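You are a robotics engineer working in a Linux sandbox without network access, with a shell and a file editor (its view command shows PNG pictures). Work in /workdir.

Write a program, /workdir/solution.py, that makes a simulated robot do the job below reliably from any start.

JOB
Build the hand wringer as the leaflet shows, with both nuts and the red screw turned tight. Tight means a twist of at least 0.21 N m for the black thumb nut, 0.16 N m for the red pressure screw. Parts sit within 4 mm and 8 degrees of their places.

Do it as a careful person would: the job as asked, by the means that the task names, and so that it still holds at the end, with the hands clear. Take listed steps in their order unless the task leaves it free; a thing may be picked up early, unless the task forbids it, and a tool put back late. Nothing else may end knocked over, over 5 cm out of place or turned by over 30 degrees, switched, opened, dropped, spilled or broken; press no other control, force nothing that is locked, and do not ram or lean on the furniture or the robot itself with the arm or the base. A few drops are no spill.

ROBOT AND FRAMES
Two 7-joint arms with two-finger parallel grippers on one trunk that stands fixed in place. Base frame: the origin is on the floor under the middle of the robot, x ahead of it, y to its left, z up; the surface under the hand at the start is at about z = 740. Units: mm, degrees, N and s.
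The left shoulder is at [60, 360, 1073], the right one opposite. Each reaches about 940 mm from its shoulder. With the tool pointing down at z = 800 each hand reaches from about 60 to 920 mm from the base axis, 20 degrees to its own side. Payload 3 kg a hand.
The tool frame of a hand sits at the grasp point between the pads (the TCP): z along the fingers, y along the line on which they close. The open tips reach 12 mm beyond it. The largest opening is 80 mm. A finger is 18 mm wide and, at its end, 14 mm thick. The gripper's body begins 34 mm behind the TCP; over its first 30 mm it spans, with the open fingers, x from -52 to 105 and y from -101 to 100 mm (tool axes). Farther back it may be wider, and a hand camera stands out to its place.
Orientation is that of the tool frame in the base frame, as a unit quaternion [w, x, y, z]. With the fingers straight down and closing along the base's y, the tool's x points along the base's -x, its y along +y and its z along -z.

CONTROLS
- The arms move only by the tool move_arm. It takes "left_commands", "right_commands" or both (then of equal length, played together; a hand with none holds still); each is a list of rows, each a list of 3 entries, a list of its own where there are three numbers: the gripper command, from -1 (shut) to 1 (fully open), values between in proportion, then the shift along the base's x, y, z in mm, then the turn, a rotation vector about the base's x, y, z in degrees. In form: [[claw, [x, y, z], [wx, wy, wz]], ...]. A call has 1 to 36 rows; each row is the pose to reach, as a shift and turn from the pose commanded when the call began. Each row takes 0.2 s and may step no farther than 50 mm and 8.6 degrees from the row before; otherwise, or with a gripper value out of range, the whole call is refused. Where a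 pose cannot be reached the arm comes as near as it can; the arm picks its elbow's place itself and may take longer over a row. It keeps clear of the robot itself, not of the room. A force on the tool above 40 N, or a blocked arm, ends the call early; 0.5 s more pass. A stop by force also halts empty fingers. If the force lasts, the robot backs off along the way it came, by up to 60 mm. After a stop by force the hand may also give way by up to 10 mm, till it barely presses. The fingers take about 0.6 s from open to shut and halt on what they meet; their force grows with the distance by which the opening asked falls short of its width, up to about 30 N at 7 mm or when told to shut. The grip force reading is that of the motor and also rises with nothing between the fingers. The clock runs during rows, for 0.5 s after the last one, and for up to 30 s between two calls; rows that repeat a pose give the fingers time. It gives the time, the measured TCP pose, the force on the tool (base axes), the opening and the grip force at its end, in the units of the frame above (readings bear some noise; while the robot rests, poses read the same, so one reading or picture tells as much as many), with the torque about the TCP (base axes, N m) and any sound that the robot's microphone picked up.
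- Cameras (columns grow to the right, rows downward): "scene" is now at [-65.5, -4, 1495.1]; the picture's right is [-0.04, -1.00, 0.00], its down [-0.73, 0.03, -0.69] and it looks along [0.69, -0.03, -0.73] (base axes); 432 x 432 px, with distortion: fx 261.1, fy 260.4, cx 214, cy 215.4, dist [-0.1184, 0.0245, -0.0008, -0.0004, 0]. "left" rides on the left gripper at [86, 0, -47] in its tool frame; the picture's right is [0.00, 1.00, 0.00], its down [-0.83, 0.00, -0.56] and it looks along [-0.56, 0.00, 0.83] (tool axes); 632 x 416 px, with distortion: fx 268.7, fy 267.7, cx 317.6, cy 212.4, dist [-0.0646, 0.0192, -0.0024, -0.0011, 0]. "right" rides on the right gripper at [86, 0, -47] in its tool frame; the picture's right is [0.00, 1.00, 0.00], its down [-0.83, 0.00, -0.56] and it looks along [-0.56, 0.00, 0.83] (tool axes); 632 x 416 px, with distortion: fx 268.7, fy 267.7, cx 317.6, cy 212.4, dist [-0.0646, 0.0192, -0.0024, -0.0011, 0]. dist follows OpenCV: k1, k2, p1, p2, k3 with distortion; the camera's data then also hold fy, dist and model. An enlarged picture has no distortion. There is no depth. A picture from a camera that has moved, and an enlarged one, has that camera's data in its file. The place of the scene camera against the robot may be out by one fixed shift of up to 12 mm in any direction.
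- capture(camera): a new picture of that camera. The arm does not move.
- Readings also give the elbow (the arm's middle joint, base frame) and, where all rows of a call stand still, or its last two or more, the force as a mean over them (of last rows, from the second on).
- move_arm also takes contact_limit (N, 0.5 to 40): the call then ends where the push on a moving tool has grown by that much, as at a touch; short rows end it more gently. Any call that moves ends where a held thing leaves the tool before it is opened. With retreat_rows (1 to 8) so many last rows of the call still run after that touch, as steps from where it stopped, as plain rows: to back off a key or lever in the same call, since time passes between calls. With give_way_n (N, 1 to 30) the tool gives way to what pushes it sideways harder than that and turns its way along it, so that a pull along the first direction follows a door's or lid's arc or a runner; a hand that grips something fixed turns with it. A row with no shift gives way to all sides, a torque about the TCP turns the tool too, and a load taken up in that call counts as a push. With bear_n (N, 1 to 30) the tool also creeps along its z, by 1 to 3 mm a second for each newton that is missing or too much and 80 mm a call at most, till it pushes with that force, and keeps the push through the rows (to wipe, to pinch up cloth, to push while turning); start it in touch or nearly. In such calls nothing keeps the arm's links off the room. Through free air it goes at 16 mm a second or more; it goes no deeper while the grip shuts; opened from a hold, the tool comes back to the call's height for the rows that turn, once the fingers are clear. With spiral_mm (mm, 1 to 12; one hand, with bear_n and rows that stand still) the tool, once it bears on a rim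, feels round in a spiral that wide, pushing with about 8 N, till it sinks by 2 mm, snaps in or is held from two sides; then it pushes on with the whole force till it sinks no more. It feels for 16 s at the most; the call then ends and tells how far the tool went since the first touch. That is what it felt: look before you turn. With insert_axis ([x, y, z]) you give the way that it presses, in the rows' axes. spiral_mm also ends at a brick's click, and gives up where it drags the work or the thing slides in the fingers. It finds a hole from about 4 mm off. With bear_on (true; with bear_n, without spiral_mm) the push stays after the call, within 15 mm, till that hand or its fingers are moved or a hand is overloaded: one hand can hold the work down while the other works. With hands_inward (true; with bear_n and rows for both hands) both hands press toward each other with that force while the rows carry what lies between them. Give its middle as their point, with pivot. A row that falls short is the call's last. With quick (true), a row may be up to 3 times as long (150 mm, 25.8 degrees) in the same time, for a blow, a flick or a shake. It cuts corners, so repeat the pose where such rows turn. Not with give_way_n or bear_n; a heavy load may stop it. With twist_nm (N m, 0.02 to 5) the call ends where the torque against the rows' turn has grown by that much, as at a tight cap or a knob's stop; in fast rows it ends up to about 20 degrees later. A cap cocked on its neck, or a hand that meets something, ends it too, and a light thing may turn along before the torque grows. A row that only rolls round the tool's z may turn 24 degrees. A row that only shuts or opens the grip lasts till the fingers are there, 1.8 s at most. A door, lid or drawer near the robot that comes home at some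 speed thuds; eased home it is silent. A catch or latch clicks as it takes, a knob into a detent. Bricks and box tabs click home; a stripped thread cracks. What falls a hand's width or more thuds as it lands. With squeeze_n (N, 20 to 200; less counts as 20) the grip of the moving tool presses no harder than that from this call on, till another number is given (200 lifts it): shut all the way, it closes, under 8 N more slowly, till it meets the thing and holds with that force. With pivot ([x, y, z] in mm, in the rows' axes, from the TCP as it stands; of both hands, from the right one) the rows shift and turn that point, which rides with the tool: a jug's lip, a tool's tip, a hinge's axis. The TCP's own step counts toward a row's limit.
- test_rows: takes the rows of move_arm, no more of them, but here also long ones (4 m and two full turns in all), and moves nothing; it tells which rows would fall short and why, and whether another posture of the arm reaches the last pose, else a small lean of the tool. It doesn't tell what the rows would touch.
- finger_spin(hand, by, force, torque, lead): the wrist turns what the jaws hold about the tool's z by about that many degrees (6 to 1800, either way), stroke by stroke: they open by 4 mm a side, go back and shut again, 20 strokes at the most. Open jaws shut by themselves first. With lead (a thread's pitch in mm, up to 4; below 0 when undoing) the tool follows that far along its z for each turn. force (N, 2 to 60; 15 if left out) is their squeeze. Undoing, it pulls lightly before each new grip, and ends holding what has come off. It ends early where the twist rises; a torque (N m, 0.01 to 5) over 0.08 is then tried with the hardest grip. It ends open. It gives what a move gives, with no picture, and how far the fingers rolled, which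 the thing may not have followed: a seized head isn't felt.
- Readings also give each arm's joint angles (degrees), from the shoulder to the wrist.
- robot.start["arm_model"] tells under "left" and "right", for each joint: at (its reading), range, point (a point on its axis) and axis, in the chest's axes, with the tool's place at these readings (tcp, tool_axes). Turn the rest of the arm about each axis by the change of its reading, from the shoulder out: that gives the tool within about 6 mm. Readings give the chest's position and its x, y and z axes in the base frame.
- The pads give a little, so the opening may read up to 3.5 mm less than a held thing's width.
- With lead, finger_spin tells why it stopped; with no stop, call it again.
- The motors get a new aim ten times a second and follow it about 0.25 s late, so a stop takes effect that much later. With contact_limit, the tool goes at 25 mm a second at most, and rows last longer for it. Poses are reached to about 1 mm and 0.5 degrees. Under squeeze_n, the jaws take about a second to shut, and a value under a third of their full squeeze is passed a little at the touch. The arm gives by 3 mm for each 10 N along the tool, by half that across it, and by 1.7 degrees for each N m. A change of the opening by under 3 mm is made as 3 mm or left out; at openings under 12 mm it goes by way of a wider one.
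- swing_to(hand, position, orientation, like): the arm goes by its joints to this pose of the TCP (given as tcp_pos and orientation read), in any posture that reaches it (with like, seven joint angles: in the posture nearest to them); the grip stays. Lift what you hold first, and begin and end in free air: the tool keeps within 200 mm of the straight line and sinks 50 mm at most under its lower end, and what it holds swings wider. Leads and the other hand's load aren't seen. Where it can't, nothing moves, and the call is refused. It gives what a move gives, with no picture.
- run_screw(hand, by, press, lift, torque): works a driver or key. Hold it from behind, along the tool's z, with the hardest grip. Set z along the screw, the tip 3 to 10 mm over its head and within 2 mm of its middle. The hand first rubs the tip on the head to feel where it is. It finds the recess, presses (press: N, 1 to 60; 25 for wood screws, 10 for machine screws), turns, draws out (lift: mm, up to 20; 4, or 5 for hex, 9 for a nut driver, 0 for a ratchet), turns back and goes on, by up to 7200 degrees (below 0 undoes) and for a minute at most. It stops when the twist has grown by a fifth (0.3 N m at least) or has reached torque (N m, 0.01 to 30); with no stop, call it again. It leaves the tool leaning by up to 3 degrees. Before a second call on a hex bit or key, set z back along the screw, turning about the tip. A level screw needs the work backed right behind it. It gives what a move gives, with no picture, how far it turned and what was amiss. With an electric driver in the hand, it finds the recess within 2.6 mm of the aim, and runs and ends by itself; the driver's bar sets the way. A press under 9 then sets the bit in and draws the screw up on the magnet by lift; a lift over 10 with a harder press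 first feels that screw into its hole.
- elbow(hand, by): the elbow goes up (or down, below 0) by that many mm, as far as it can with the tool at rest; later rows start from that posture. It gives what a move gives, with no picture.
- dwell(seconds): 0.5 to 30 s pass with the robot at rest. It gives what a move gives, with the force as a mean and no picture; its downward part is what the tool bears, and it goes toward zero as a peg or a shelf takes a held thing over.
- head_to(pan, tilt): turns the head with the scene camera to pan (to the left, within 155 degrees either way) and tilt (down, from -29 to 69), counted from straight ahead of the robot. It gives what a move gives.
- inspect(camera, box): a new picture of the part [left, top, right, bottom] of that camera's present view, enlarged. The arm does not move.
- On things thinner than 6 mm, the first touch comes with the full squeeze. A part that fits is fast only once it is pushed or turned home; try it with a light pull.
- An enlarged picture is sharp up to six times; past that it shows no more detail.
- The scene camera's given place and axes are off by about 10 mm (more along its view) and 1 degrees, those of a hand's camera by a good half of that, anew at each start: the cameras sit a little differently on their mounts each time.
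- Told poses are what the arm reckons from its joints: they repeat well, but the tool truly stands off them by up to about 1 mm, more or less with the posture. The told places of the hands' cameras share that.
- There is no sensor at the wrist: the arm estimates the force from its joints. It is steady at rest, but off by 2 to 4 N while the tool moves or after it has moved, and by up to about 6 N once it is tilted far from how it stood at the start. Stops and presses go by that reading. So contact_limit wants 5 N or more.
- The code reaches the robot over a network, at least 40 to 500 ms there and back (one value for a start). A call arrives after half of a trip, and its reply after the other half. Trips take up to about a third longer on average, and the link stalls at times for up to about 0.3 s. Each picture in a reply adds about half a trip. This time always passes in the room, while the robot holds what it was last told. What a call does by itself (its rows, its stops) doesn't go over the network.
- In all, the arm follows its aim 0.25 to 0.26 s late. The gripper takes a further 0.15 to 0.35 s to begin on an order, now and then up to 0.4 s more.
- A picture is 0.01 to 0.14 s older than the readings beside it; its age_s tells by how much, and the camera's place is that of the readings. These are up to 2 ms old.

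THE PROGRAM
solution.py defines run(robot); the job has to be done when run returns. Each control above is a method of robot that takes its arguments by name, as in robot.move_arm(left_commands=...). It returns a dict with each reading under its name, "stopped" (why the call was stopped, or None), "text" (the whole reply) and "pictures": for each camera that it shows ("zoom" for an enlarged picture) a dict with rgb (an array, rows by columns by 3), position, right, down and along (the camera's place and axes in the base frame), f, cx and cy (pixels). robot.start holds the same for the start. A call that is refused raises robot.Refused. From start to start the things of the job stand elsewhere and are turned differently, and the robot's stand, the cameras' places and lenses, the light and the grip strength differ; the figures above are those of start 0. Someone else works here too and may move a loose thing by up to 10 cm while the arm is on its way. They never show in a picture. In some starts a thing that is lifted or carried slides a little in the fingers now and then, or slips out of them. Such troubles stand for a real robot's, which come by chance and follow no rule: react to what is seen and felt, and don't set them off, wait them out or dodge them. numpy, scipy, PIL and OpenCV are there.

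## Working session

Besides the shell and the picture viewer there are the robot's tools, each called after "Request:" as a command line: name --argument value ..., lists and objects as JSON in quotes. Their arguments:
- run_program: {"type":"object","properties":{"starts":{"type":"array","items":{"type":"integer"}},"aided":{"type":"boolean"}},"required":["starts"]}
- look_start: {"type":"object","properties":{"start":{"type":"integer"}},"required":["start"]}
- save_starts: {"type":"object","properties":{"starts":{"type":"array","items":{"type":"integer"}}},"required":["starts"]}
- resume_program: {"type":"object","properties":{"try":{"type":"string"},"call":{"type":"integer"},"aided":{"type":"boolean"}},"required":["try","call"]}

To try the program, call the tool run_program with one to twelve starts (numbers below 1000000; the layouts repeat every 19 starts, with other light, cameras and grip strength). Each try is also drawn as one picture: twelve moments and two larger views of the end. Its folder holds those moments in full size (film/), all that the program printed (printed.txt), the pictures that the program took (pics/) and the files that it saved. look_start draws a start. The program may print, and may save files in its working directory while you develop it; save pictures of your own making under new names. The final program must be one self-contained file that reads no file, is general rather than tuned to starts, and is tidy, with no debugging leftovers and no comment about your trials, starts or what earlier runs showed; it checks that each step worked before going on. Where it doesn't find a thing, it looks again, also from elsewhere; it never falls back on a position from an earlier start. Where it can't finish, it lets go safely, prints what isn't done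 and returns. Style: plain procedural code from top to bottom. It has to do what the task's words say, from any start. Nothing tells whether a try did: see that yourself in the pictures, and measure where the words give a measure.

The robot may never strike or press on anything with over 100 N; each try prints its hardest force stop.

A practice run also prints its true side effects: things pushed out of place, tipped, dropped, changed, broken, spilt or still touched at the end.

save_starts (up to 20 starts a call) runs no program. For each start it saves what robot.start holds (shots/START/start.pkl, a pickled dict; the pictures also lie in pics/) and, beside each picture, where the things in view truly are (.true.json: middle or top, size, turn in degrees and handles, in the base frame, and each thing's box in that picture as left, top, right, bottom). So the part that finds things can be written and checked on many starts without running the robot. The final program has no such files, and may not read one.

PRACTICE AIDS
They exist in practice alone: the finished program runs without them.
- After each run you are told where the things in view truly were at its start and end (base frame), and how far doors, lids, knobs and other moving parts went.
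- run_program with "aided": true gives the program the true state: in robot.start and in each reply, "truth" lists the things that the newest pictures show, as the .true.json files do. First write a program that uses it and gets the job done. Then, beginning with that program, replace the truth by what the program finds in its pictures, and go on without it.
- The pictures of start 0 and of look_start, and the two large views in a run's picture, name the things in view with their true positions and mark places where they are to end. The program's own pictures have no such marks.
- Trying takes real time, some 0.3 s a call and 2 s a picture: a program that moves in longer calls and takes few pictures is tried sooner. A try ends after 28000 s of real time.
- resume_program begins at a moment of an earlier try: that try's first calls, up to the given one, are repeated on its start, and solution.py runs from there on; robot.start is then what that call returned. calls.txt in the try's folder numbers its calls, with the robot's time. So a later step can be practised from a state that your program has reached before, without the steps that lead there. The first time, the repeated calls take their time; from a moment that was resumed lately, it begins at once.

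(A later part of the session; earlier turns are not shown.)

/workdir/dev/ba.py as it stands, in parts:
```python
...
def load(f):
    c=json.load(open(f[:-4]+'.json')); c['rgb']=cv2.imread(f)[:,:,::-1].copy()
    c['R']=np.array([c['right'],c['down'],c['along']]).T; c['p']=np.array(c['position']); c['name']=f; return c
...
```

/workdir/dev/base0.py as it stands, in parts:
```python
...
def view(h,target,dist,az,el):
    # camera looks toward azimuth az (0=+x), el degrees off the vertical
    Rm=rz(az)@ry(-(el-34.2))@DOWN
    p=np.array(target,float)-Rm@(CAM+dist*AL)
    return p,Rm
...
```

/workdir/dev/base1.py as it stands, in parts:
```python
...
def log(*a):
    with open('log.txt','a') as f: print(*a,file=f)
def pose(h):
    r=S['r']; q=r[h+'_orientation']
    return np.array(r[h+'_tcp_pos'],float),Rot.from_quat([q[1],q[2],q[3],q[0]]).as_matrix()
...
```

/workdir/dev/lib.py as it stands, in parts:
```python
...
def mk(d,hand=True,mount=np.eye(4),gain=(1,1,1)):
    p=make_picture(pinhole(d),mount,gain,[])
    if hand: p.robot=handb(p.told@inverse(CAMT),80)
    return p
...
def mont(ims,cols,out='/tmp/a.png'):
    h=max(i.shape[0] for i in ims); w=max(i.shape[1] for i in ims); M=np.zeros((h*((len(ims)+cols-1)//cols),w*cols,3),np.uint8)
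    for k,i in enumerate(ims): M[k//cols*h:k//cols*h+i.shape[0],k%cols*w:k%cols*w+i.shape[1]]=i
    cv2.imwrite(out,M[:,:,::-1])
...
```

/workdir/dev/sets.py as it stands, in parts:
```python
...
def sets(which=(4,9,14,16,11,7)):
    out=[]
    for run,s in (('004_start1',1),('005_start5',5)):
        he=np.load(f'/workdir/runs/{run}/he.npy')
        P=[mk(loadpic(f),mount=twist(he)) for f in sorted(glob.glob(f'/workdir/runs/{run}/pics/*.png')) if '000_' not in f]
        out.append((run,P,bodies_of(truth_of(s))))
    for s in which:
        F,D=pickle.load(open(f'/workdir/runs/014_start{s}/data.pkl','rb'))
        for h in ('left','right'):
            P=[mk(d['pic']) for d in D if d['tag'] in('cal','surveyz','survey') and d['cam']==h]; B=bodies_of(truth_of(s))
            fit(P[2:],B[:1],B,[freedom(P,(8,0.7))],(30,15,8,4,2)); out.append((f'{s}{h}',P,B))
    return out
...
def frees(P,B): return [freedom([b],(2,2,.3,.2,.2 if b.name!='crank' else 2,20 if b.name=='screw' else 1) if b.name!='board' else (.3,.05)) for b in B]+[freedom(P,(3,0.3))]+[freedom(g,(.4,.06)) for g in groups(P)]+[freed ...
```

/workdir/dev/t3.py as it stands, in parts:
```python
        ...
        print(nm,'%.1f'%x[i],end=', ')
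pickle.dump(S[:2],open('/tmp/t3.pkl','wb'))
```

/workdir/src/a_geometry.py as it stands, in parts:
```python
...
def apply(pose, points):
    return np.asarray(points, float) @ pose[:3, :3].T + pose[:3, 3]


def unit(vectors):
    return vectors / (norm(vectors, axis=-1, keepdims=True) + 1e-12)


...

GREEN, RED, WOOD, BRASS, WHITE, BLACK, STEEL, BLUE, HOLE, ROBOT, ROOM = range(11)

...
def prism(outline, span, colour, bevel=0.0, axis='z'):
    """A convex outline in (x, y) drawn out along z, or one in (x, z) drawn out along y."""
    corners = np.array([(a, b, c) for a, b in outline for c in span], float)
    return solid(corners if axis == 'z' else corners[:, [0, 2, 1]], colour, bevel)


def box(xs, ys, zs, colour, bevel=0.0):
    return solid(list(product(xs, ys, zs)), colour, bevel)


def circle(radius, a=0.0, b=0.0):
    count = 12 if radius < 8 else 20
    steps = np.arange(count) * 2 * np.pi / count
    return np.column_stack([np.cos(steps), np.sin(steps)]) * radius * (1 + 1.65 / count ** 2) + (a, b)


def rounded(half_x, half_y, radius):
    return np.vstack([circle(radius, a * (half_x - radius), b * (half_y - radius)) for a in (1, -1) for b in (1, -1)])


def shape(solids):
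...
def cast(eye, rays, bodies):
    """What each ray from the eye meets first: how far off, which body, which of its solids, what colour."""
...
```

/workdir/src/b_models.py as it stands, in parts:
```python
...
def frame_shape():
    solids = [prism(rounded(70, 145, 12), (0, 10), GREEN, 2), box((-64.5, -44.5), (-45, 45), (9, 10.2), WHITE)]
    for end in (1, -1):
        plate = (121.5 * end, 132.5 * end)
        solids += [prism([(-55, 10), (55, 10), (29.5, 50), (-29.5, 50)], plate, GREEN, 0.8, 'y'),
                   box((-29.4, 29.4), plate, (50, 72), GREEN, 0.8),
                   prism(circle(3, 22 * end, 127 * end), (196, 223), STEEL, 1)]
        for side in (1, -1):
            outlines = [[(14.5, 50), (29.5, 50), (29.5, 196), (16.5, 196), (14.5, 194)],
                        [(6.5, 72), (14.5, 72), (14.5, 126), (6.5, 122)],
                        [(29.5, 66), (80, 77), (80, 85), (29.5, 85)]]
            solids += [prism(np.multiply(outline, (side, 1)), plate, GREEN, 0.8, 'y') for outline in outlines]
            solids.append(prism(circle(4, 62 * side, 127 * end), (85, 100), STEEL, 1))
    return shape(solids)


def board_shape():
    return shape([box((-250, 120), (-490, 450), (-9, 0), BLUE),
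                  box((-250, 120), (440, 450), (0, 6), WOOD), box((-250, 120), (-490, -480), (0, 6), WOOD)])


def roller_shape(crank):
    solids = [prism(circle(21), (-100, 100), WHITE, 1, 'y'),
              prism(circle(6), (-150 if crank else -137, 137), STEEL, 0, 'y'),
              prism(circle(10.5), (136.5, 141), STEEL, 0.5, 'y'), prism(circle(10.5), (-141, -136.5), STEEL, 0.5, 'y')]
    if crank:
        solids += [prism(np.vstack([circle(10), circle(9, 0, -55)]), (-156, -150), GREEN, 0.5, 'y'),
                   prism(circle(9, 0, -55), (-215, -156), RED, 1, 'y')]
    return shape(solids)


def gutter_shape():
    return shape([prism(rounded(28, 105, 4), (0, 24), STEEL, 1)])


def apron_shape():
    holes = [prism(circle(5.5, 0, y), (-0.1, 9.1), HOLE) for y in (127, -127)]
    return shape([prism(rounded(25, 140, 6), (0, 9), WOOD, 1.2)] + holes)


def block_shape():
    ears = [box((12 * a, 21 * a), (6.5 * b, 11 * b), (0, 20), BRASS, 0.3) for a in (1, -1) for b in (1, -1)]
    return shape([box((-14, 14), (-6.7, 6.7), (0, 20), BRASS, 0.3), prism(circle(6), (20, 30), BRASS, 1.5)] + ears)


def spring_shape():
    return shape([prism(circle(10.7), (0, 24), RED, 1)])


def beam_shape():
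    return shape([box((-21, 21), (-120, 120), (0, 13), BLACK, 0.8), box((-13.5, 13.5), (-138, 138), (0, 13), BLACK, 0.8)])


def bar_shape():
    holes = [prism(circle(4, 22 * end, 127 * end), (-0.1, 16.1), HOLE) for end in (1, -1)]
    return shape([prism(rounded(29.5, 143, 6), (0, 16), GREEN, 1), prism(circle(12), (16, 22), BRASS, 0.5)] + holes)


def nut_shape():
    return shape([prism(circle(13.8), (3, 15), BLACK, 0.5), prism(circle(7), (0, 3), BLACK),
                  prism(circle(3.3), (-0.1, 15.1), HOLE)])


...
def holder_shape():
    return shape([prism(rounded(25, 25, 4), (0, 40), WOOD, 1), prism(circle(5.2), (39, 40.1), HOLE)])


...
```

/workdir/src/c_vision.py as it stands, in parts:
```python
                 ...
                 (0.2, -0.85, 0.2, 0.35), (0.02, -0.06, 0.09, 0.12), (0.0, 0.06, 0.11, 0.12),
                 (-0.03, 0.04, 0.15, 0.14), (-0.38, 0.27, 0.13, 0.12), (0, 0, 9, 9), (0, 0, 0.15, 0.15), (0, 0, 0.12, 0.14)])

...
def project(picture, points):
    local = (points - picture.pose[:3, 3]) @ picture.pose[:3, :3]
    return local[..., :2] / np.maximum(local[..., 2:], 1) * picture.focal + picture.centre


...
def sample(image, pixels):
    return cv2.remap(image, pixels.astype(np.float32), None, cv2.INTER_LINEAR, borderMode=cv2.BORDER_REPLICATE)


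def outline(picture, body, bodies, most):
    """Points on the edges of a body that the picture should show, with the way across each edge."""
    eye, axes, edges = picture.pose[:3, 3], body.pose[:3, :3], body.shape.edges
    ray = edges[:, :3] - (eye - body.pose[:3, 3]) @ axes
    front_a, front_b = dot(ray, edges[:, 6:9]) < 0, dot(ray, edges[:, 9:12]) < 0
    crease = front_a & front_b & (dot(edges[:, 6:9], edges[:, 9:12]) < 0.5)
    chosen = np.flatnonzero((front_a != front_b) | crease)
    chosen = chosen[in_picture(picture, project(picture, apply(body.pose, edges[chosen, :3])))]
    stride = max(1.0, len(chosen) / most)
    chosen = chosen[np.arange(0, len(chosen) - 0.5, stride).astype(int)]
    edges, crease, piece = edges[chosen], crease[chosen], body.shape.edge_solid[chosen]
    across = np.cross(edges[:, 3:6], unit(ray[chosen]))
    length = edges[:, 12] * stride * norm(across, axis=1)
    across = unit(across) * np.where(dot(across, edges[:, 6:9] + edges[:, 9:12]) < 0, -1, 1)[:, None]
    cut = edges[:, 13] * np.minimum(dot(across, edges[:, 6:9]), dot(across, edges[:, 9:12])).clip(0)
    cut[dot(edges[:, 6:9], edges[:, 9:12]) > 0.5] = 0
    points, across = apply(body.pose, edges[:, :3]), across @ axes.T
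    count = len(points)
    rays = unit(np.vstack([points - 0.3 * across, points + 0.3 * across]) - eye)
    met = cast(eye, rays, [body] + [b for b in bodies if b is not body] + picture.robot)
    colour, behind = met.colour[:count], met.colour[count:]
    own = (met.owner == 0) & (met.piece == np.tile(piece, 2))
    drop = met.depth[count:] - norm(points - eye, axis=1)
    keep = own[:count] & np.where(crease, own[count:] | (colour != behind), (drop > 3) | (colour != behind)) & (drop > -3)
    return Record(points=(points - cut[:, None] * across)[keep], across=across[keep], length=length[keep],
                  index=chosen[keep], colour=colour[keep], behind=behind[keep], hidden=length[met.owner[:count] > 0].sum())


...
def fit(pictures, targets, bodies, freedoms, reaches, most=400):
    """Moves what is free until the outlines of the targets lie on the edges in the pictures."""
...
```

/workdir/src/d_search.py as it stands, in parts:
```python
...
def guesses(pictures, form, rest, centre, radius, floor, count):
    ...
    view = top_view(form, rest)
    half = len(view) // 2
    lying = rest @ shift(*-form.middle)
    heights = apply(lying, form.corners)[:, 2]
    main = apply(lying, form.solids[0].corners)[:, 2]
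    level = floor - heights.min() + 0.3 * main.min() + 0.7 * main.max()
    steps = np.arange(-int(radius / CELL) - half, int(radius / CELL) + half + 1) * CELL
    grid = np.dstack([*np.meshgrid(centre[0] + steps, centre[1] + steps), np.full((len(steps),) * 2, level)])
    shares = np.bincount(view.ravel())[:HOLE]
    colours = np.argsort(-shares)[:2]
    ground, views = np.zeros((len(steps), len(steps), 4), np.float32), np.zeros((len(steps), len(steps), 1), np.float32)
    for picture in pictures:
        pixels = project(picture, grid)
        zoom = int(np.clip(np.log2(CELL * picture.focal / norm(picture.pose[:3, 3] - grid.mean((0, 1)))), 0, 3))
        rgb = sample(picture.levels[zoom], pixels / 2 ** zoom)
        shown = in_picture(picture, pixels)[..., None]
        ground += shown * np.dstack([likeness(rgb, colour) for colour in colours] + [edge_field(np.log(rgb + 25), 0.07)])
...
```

View /tmp/a.png

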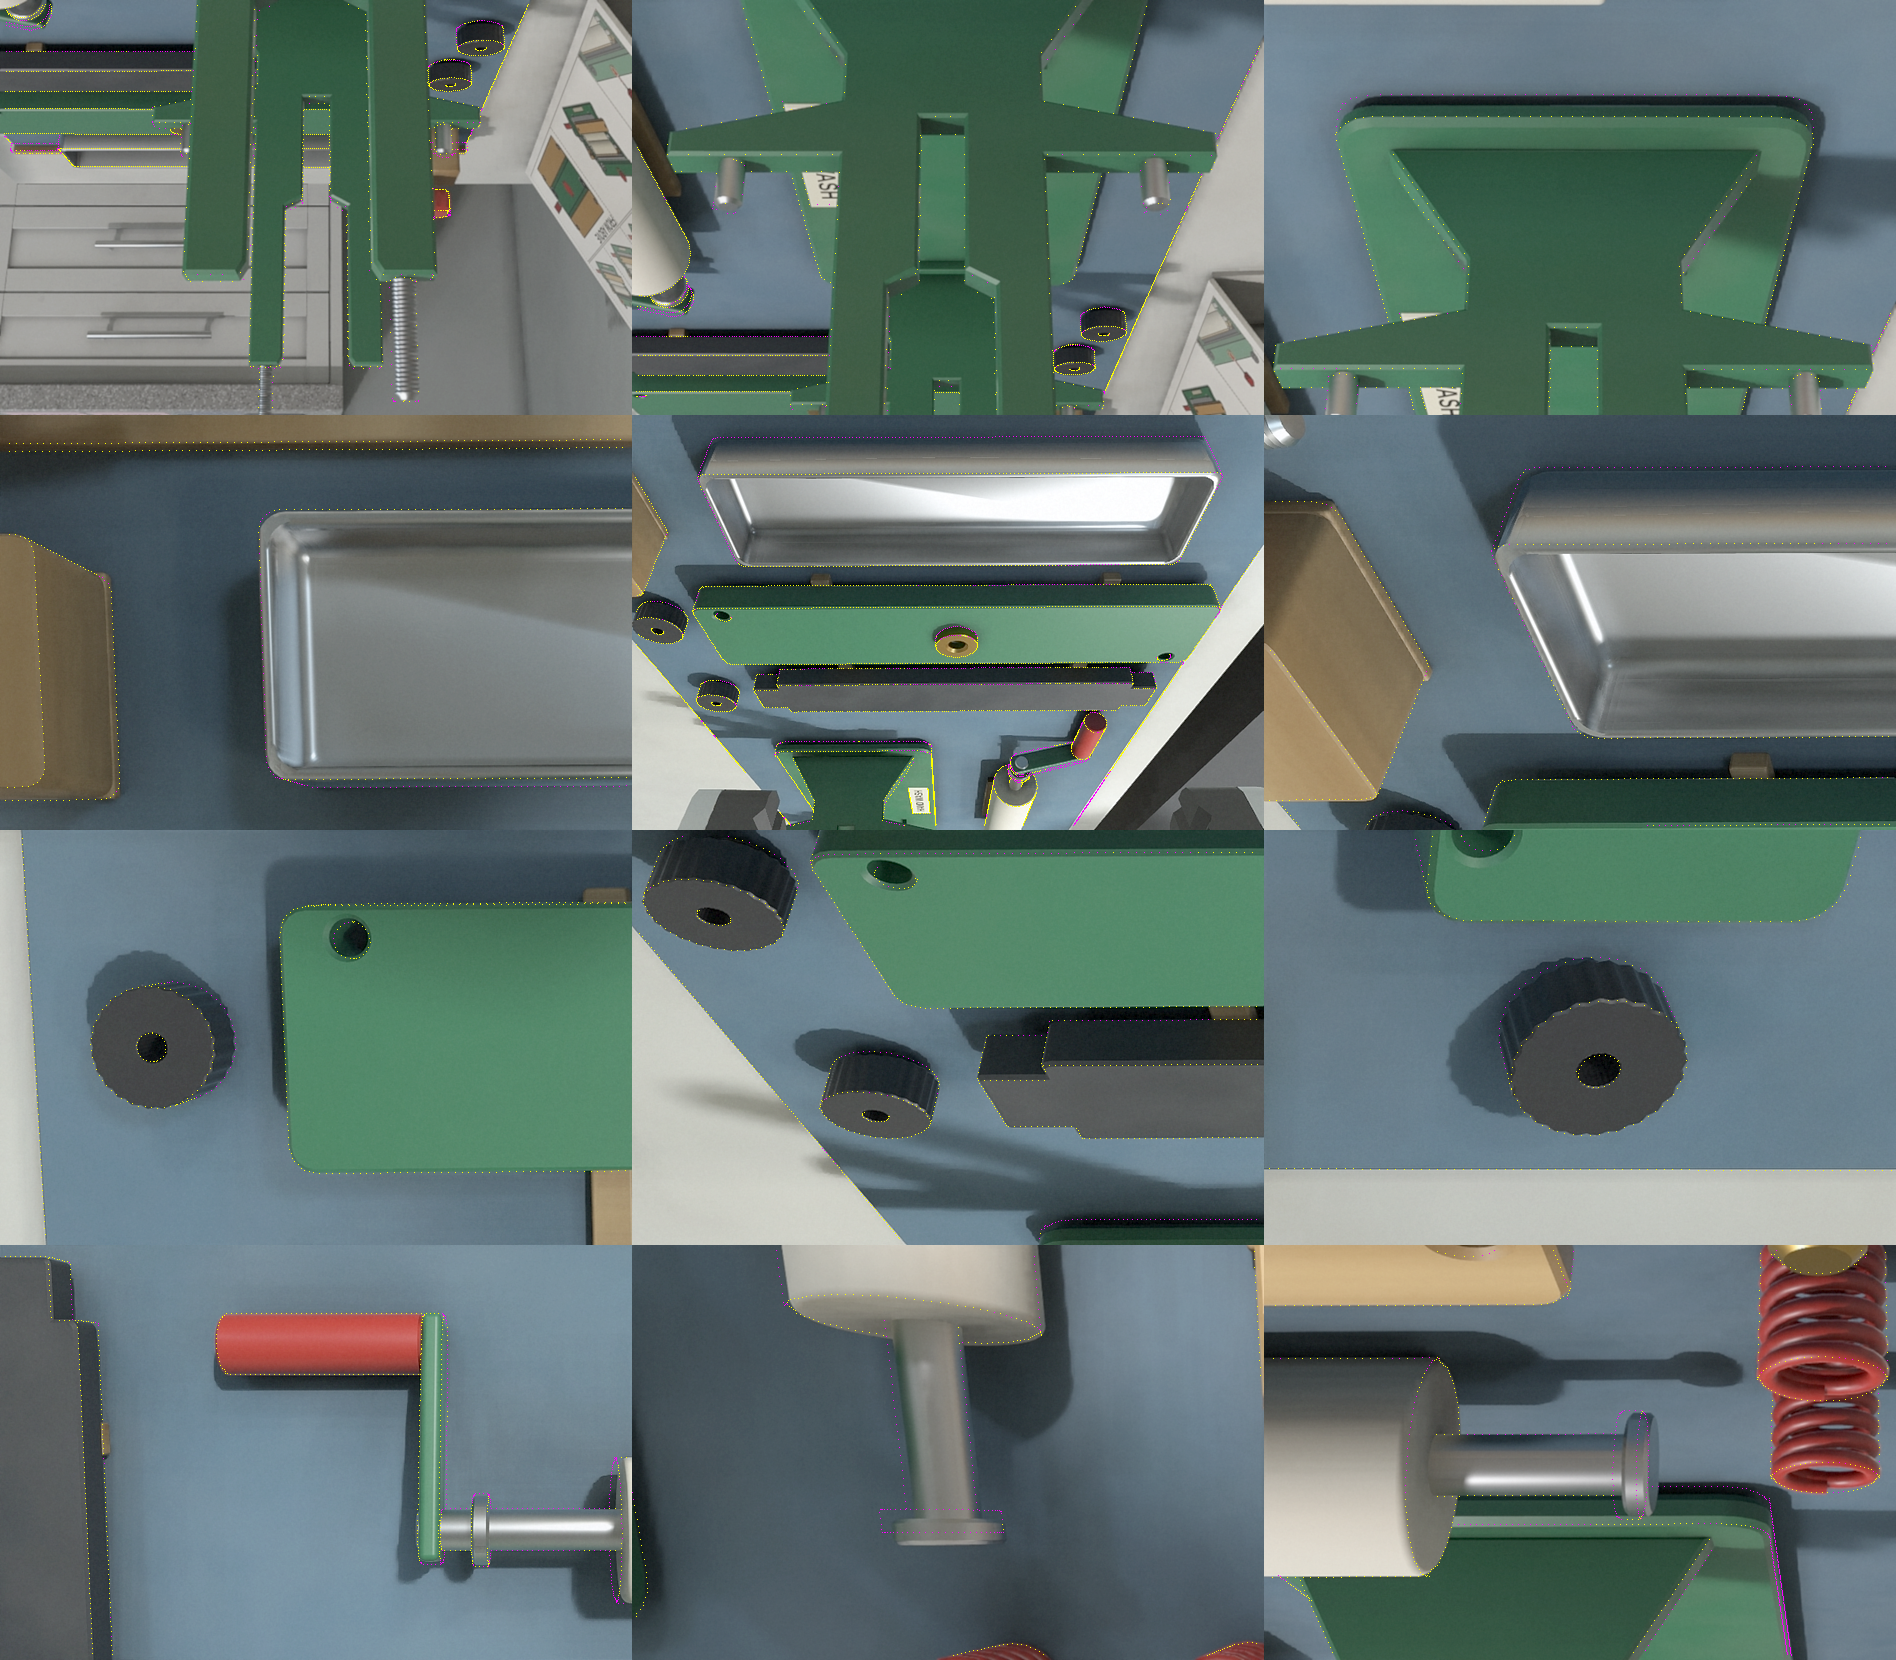

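```bash
cd /workdir && python3 - <<'E'
s=open('src/b_models.py').read()
R=[("prism(rounded(70, 145, 12), (0, 10), GREEN, 2), box((-64.5, -44.5), (-45, 45), (9, 10.2), WHITE)","prism(rounded(69.7, 144.7, 12), (3.5, 11), GREEN, 1.6), box((-64, -44), (-45, 45), (10.9, 11.1), WHITE)"),
("(121.5 * end, 132.5 * end)","(121.2 * end, 132.8 * end)"),
("[(-55, 10), (55, 10), (29.5, 50), (-29.5, 50)]","[(-54, 11), (54, 11), (29.5, 50), (-29.5, 50)]"),
("circle(3, 22 * end, 127 * end), (196, 223), STEEL, 1)","circle(2.85, 22.3 * end, 127 * end), (195.5, 222.3), STEEL, 0.8)"),
("[(14.5, 50), (29.5, 50), (29.5, 196), (16.5, 196), (14.5, 194)]","[(14.9, 50), (29.6, 50), (29.6, 195.5), (17.5, 195.5), (14.9, 192.5)]"),
("[(6.5, 72), (14.5, 72), (14.5, 126), (6.5, 122)]","[(6.6, 72), (14.9, 72), (14.9, 125.3), (6.6, 121.2)]"),
("[(29.5, 66), (80, 77), (80, 85), (29.5, 85)]","[(29.6, 66.5), (79.7, 77.5), (79.7, 85), (29.6, 85)]"),
("circle(4, 62 * side, 127 * end), (85, 100), STEEL, 1)","circle(3.7, 62 * side, 127 * end), (85, 99.2), STEEL, 1.2)"),
("box((-250, 120), (440, 450), (0, 6), WOOD), box((-250, 120), (-490, -480), (0, 6), WOOD)","box((-249, 119), (440, 448.5), (0, 6), WOOD), box((-249, 119), (-488.5, -480), (0, 6), WOOD)"),
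("(-100, 100), WHITE, 1,","(-98, 98), WHITE, 1,"),
("prism(circle(6), (-150 if crank else -137, 137)","prism(circle(5.7), (-151 if crank else -137, 137)"),
("circle(10.5), (136.5, 141)","circle(10), (136.2, 140.8)"),("circle(10.5), (-141, -136.5)","circle(10), (-140.8, -136.2)"),
("[circle(10), circle(9, 0, -55)]), (-156, -150), GREEN, 0.5","[circle(8.5), circle(8, 0, -55)]), (-155.5, -150.6), GREEN, 0.3"),
("circle(9, 0, -55), (-215, -156), RED, 1,","circle(8.8, 0, -55), (-214.6, -155.5), RED, 0.7,"),
("[prism(rounded(28, 105, 4), (0, 24), STEEL, 1)]","[prism(rounded(27.6, 104.5, 7), (22.5, 24), STEEL), prism(rounded(27, 104, 7), (0, 22.5), MIRROR)]"),
("prism(rounded(25, 140, 6), (0, 9), WOOD, 1.2)","prism(rounded(24.9, 139.7, 6), (0.3, 8.7), WOOD, 0.7)"),
("circle(5.5, 0, y), (-0.1, 9.1)","circle(5.3, 0, y), (0.2, 8.8)"),
("box((12 * a, 21 * a), (6.5 * b, 11 * b), (0, 20), BRASS, 0.3)","box((12 * a, 20.7 * a), (6.6 * b, 10.9 * b), (0, 20), BRASS, 0.5)"),
("prism(circle(6), (20, 30), BRASS, 1.5)","prism(circle(6.3), (20, 30), BRASS, 2.4)"),
("BLACK, 0.8), box((-13.5, 13.5), (-138, 138), (0, 13), BLACK, 0.8)","BLACK, 0.4), box((-13.5, 13.5), (-138, 138), (0, 13), BLACK, 0.4)"),
("rounded(29.5, 143, 6), (0, 16), GREEN, 1)","rounded(29.2, 142.5, 6), (0, 16), GREEN, 0.7)"),
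("circle(4, 22 * end, 127 * end)","circle(4.3, 22.3 * end, 127 * end)"),
("prism(circle(13.8), (3, 15), BLACK, 0.5), prism(circle(7), (0, 3), BLACK)","prism(circle(13.7), (4.3, 15), BLACK, 0.3), prism(circle(7), (0, 4.3), BLACK)"),
("prism(circle(10.7), (0, 24), RED, 1)","prism(circle(10.6), (0.3, 23.7), RED, 0.8)"),
("prism(rounded(25, 25, 4), (0, 40), WOOD, 1)","prism(rounded(25, 25, 4), (0, 40), WOOD, 0.5)")]
for a,b in R:
    assert a in s,a
    s=s.replace(a,b)
open('src/b_models.py','w').write(s)
s=open('src/a_geometry.py').read()
s=s.replace("HOLE, ROBOT, ROOM = range(11)","HOLE, MIRROR, ROBOT, ROOM = range(12)"); open('src/a_geometry.py','w').write(s)
s=open('src/c_vision.py').read()
s=s.replace("(0, 0, 9, 9), (0, 0, 0.15, 0.15), (0, 0, 0.12, 0.14)])","(0, 0, 9, 9)] + [(0, 0, 0.15, 0.15)] * 3)")
s=s.replace("""(drop > 3) | (colour != behind)) & (drop > -3)
""","""(drop > 3) | (colour != behind))
    keep &= (drop > -3) & (colour != MIRROR)
""")
open('src/c_vision.py','w').write(s)
s=open('src/d_search.py').read()
s=s.replace("np.bincount(view.ravel())[:HOLE]","np.bincount(view.ravel())[:HOLE]")
E
python3 dev/t3.py | grep -v -E "^ (board|holder)" | cut -c1-170 | sed 's/\[.*\]//' | awk -F: '{n=split($2,a,","); o=""; for(i=1;i<=n;i++){split(a[i],b," "); if (b[2]+0>0.45||b[2]+0<-0.45) o=o a[i]","}; if(o!="") printf "%s:%s |",$1,o}'
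cat > dev/t5.py <<'E'
exec(open('/workdir/dev/sets.py').read())
S=sets(); rng=np.random.default_rng(0); A={}
for run,P,B in S:
    fit(P,B,B,frees(P,B),(3,2),200); C={}
    tab=Record(shape=shape([box((-290,180),(-560,560),(-20,-9),ROBOT)]),pose=B[0].pose)
    for p in P:
        u=rng.uniform(5,[626,410],(4000,2)); cs=[]
        for d in ((0,0),(3,0),(-3,0),(0,3),(0,-3)):
            m=cast(p.pose[:3,3],unit(np.c_[(u+d-p.centre)/p.focal,np.ones(len(u))])@p.pose[:3,:3].T,B+[tab]+p.robot); cs.append(np.where(m.owner>len(B),ROOM,m.colour))
        ok=(np.array(cs)==cs[0]).all(0); rgb=sample(cv2.GaussianBlur(p.rgb,(0,0),1),u[None])[0]; L=np.log(rgb+8); f=np.c_[L[:,0]-L[:,1],L[:,2]-L[:,1],rgb.mean(1)]
        for c in (0,1,2,3,4,5,6,7,ROBOT): C.setdefault(c,[]).append(f[ok&(cs[0]==c)])
    C={c:np.vstack(v) for c,v in C.items()}; w=np.median(C[WHITE],0); w[2]=0
    print('%-11s'%run,w[:2],' '.join('%5.2f,%5.2f,%3d|'%tuple(np.median(v,0)-w) if len(v)>5 else ' '*15+'|' for v in C.values()))
    for c in C: A.setdefault(c,[]).append(C[c]-w)
for c,v in A.items(): v=np.vstack(v); print(c,len(v),*[np.percentile(v[:,k],[2,16,50,84,98]) for k in range(3)])
E
echo; python3 dev/t5.py
```

```text
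 apron 0 : -z -1.4, +z -0.6, bevel -0.8, | apron 2 : bevel 0.5, | bar 0 : -x -0.6, +y -0.5, | bar 3 : +z -1.1, | crank 0 : +y -0.8, | crank 2 : -y 1.0, | crank 3 : -y -0.7, | crank 4 : -x -1.5, +x -1.2, bevel -1.0, | crank 5 : -y -0.6, | frame 0 : -z -0.7, +z -0.9, round -0.5, | frame 1 : -z -0.5, | frame 3 : bevel 0.6, | frame 4 : +z -0.8, bevel -0.8, | frame 7 : +x-z 0.5, | frame 8 : -z 0.6, +z -1.1, | frame 9 : +x -0.5, | frame 10 : +x+z -0.5, bevel -0.5, | frame 11 : +z -0.8, bevel -0.7, | frame 12 : -z 1.1, | frame 13 : -y 0.5, | frame 14 : -x 0.5, +z 0.6, +y 0.8, bevel 1.4, | frame 16 : bevel 0.5, | frame 17 : -x+z -0.6, | frame 18 : +x-z 0.6, bevel 0.6, | frame 19 : -z 0.6, +z -0.8, | frame 20 : +z -0.6, | frame 22 : +z -0.8, bevel -0.6, | frame 23 : +z -0.7, | gutter 0 : -y -0.6, +y -0.6, | roller 2 : round -0.6, | roller 3 : bevel -0.6, round -0.7, | screw 2 : round -0.8, | spring 0 : -z -0.7, |
004_start1  [ 0.03 -0.08] -0.56,-0.23, 45|  0.86, 0.04, 38|  0.18,-0.29,123|  0.16,-0.54, 40|  0.00, 0.00,114| -0.06, 0.11, 40| -0.04, 0.06, 78| -0.23, 0.21, 66| -0.01, 0.04,147|
005_start5  [-0.   -0.06] -0.58,-0.24, 76|  1.00,-0.02, 76|  0.18,-0.30, 80|  0.21,-0.61, 67|  0.00, 0.00,202| -0.05, 0.08, 56| -0.05, 0.06, 89| -0.25, 0.19, 91| -0.02, 0.02,161|
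4left       [ 0.01 -0.04] -0.57,-0.22, 47|  0.94, 0.02, 42|  0.19,-0.30, 81|  0.19,-0.51, 44|  0.00, 0.00,155| -0.06, 0.11, 47| -0.03, 0.07, 80| -0.24, 0.21, 67| -0.01, 0.04,168|
4right      [ 0.05 -0.07] -0.53,-0.21, 73|  0.97,-0.01, 45|  0.19,-0.30, 82|  0.21,-0.58, 36|  0.00, 0.00,191| -0.04, 0.10, 60| -0.03, 0.09,172| -0.24, 0.21, 92| -0.02, 0.03,170|
9left       [ 0.03 -0.11] -0.55,-0.23, 51|  0.91, 0.02, 47|  0.18,-0.27,157|  0.20,-0.48, 54|  0.00, 0.00,142| -0.05, 0.11, 55| -0.04, 0.08, 94| -0.23, 0.21, 75| -0.01, 0.04,198|
9right      [ 0.02 -0.1 ] -0.53,-0.22, 73|  1.11,-0.04, 71|  0.19,-0.30,100|  0.21,-0.59, 43|  0.00, 0.00,164| -0.05, 0.10, 68| -0.05, 0.09,115| -0.24, 0.21, 92| -0.02, 0.04,167|
14left      [ 0.02 -0.12] -0.56,-0.23, 47|  0.92, 0.03, 55|  0.18,-0.28,111|  0.22,-0.55, 43|  0.00, 0.00,131| -0.06, 0.11, 51| -0.04, 0.08, 82| -0.24, 0.21, 63| -0.01, 0.04,167|
14right     [ 0.01 -0.09] -0.54,-0.22, 69|  0.92, 0.02, 69|  0.19,-0.31, 88|  0.21,-0.59, 49|  0.00, 0.00,175| -0.05, 0.10, 65| -0.05, 0.09,110| -0.24, 0.21, 86| -0.02, 0.04,155|
16left      [-0.02 -0.1 ] -0.57,-0.23, 45|  0.94, 0.03, 36|  0.18,-0.28, 83|  0.20,-0.56, 47|  0.00, 0.00,123| -0.06, 0.11, 42| -0.05, 0.09, 72| -0.24, 0.21, 60| -0.02, 0.04,167|
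16right     [ 0.08 -0.16] -0.54,-0.22, 64|  0.86, 0.03, 36|  0.19,-0.30, 86|  0.20,-0.61, 24|  0.00, 0.00,156| -0.04, 0.10, 56| -0.05, 0.09, 98| -0.24, 0.21, 79| -0.02, 0.04,148|
11left      [ 0.   -0.07] -0.56,-0.23, 45|  0.94, 0.02, 61|  0.19,-0.27,138|  0.22,-0.57, 49|  0.00, 0.00,122| -0.05, 0.11, 53| -0.03, 0.07, 90| -0.24, 0.21, 65| -0.01, 0.03,181|
11right     [ 0.03 -0.07] -0.53,-0.21, 75|  0.95, 0.02, 49|  0.19,-0.30,109|  0.20,-0.56, 40|  0.00, 0.00,176| -0.04, 0.09, 64| -0.05, 0.09,119| -0.24, 0.21, 93| -0.02, 0.04,165|
7left       [-0.07 -0.04] -0.58,-0.23, 48|  0.90, 0.04, 37|  0.18,-0.27,147|  0.22,-0.53, 61|  0.00, 0.00,130| -0.06, 0.12, 51| -0.05, 0.08, 79| -0.25, 0.21, 67| -0.01, 0.04,185|
7right      [ 0.05 -0.12] -0.53,-0.22, 70|  0.96, 0.01, 32|  0.18,-0.31,111|  0.21,-0.57, 45|  0.00, 0.00,163| -0.04, 0.10, 68| -0.05, 0.09,122| -0.24, 0.21, 89| -0.02, 0.04,166|
0 85132 [-0.79 -0.66 -0.56 -0.44 -0.23] [-0.34 -0.27 -0.23 -0.17 -0.05] [ 20.07  33.68  56.26  85.5  119.7 ]
1 2841 [0.06 0.65 0.9  1.07 1.18] [-0.07 -0.02  0.03  0.08  0.18] [  7.33  22.95  42.9   76.26 104.9 ]
2 21224 [0.12 0.16 0.18 0.21 0.25] [-0.37 -0.33 -0.29 -0.24 -0.13] [ 35.79  66.42 107.82 143.31 168.2 ]
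3 3412 [-0.16  0.04  0.17  0.26  0.39] [-1.03 -0.67 -0.55 -0.47 -0.04] [ 12.09  21.07  41.55  69.51 123.36]
4 18210 [-0.11 -0.03  0.    0.01  0.03] [-0.06 -0.03  0.    0.02  0.05] [ 44.64  89.97 144.84 215.23 244.34]
5 11785 [-0.26 -0.1  -0.05 -0.03 -0.02] [0.05 0.07 0.09 0.13 0.19] [ 15.05  30.62  54.88  71.77 113.25]
6 9306 [-0.23 -0.08 -0.05 -0.02  0.  ] [-0.02  0.03  0.07  0.1   0.15] [ 41.23  61.2   93.45 141.54 231.5 ]
7 148292 [-0.29 -0.26 -0.24 -0.22 -0.1 ] [0.08 0.18 0.21 0.22 0.23] [ 22.59  42.78  79.68 101.72 116.97]
10 60115 [-0.04 -0.03 -0.01 -0.01  0.17] [-0.03  0.02  0.04  0.05  0.06] [ 67.69 102.4  161.95 194.31 228.83]
```

```bash
cd /workdir
cat > dev/t6.py <<'E'
exec(open('/workdir/dev/sets.py').read())
S=pickle.load(open('/tmp/t3.pkl','rb')); ims=[]
def rect(p,F,xr,yr,z,s=2):
    U,V=np.meshgrid(np.arange(xr[0],xr[1],1/s),np.arange(yr[0],yr[1],1/s)); im=sample(p.rgb,project(p,apply(F,np.dstack([U,V,U*0+z])))); im=(255*(im/255)**.7).astype(np.uint8)
    for a in range(xr[0],xr[1],20):
        cv2.putText(im,str(a),(int((a-xr[0])*s)-14,10),0,0.35,(255,0,255),1)
        for b in range(yr[0],yr[1],20): cv2.circle(im,(int((a-xr[0])*s),int((b-yr[0])*s)),1,(255,255,0),-1)
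    for b in range(yr[0],yr[1],20): cv2.putText(im,str(b),(0,int((b-yr[0])*s)+4),0,0.35,(255,0,255),1)
    return im
for a,yr in (('0:069',(160,460)),('1:007',(-500,-200)),('0:027',(-100,200))):
    k,n=a.split(':'); run,P,B=S[int(k)]
    fs=[f for f in sorted(glob.glob(f'/workdir/runs/{run}/pics/*.png')) if '000_' not in f]
    p=P[[i for i,f in enumerate(fs) if '/'+n+'_' in f.split('pics')[1]][0]]
    ims.append(rect(p,B[0].pose,(-240,40),yr,6))
mont(ims,3)
E
python3 dev/t6.py; grep -h -i -A12 leaflet shots/0/pics/000_scene.true.json | tr -d ' \n' | cut -c1-400
```

```text
{"time_s":0.0,"things":[{"name":"dripgutter","centre":[425.0,-435.0,761.0],"size":[210.0,56.0,24.0],"yaw":0.0,"tilt":0,"foot_top_z":[749.0,773.0],"box":[310,223,346,277]},{"name":"crankroller","centre":[344.0,-22.0,765.0],"size":[356.0,42.0,85.0],"yaw":-90.0,"tilt":78,"foot_top_z":[736.0,795.0],"box":[149,259,265,285]},{"name":"plainroller","centre":[425.0,226.0,770.0],"size":[282.0,42.0,42.0],"ya
```

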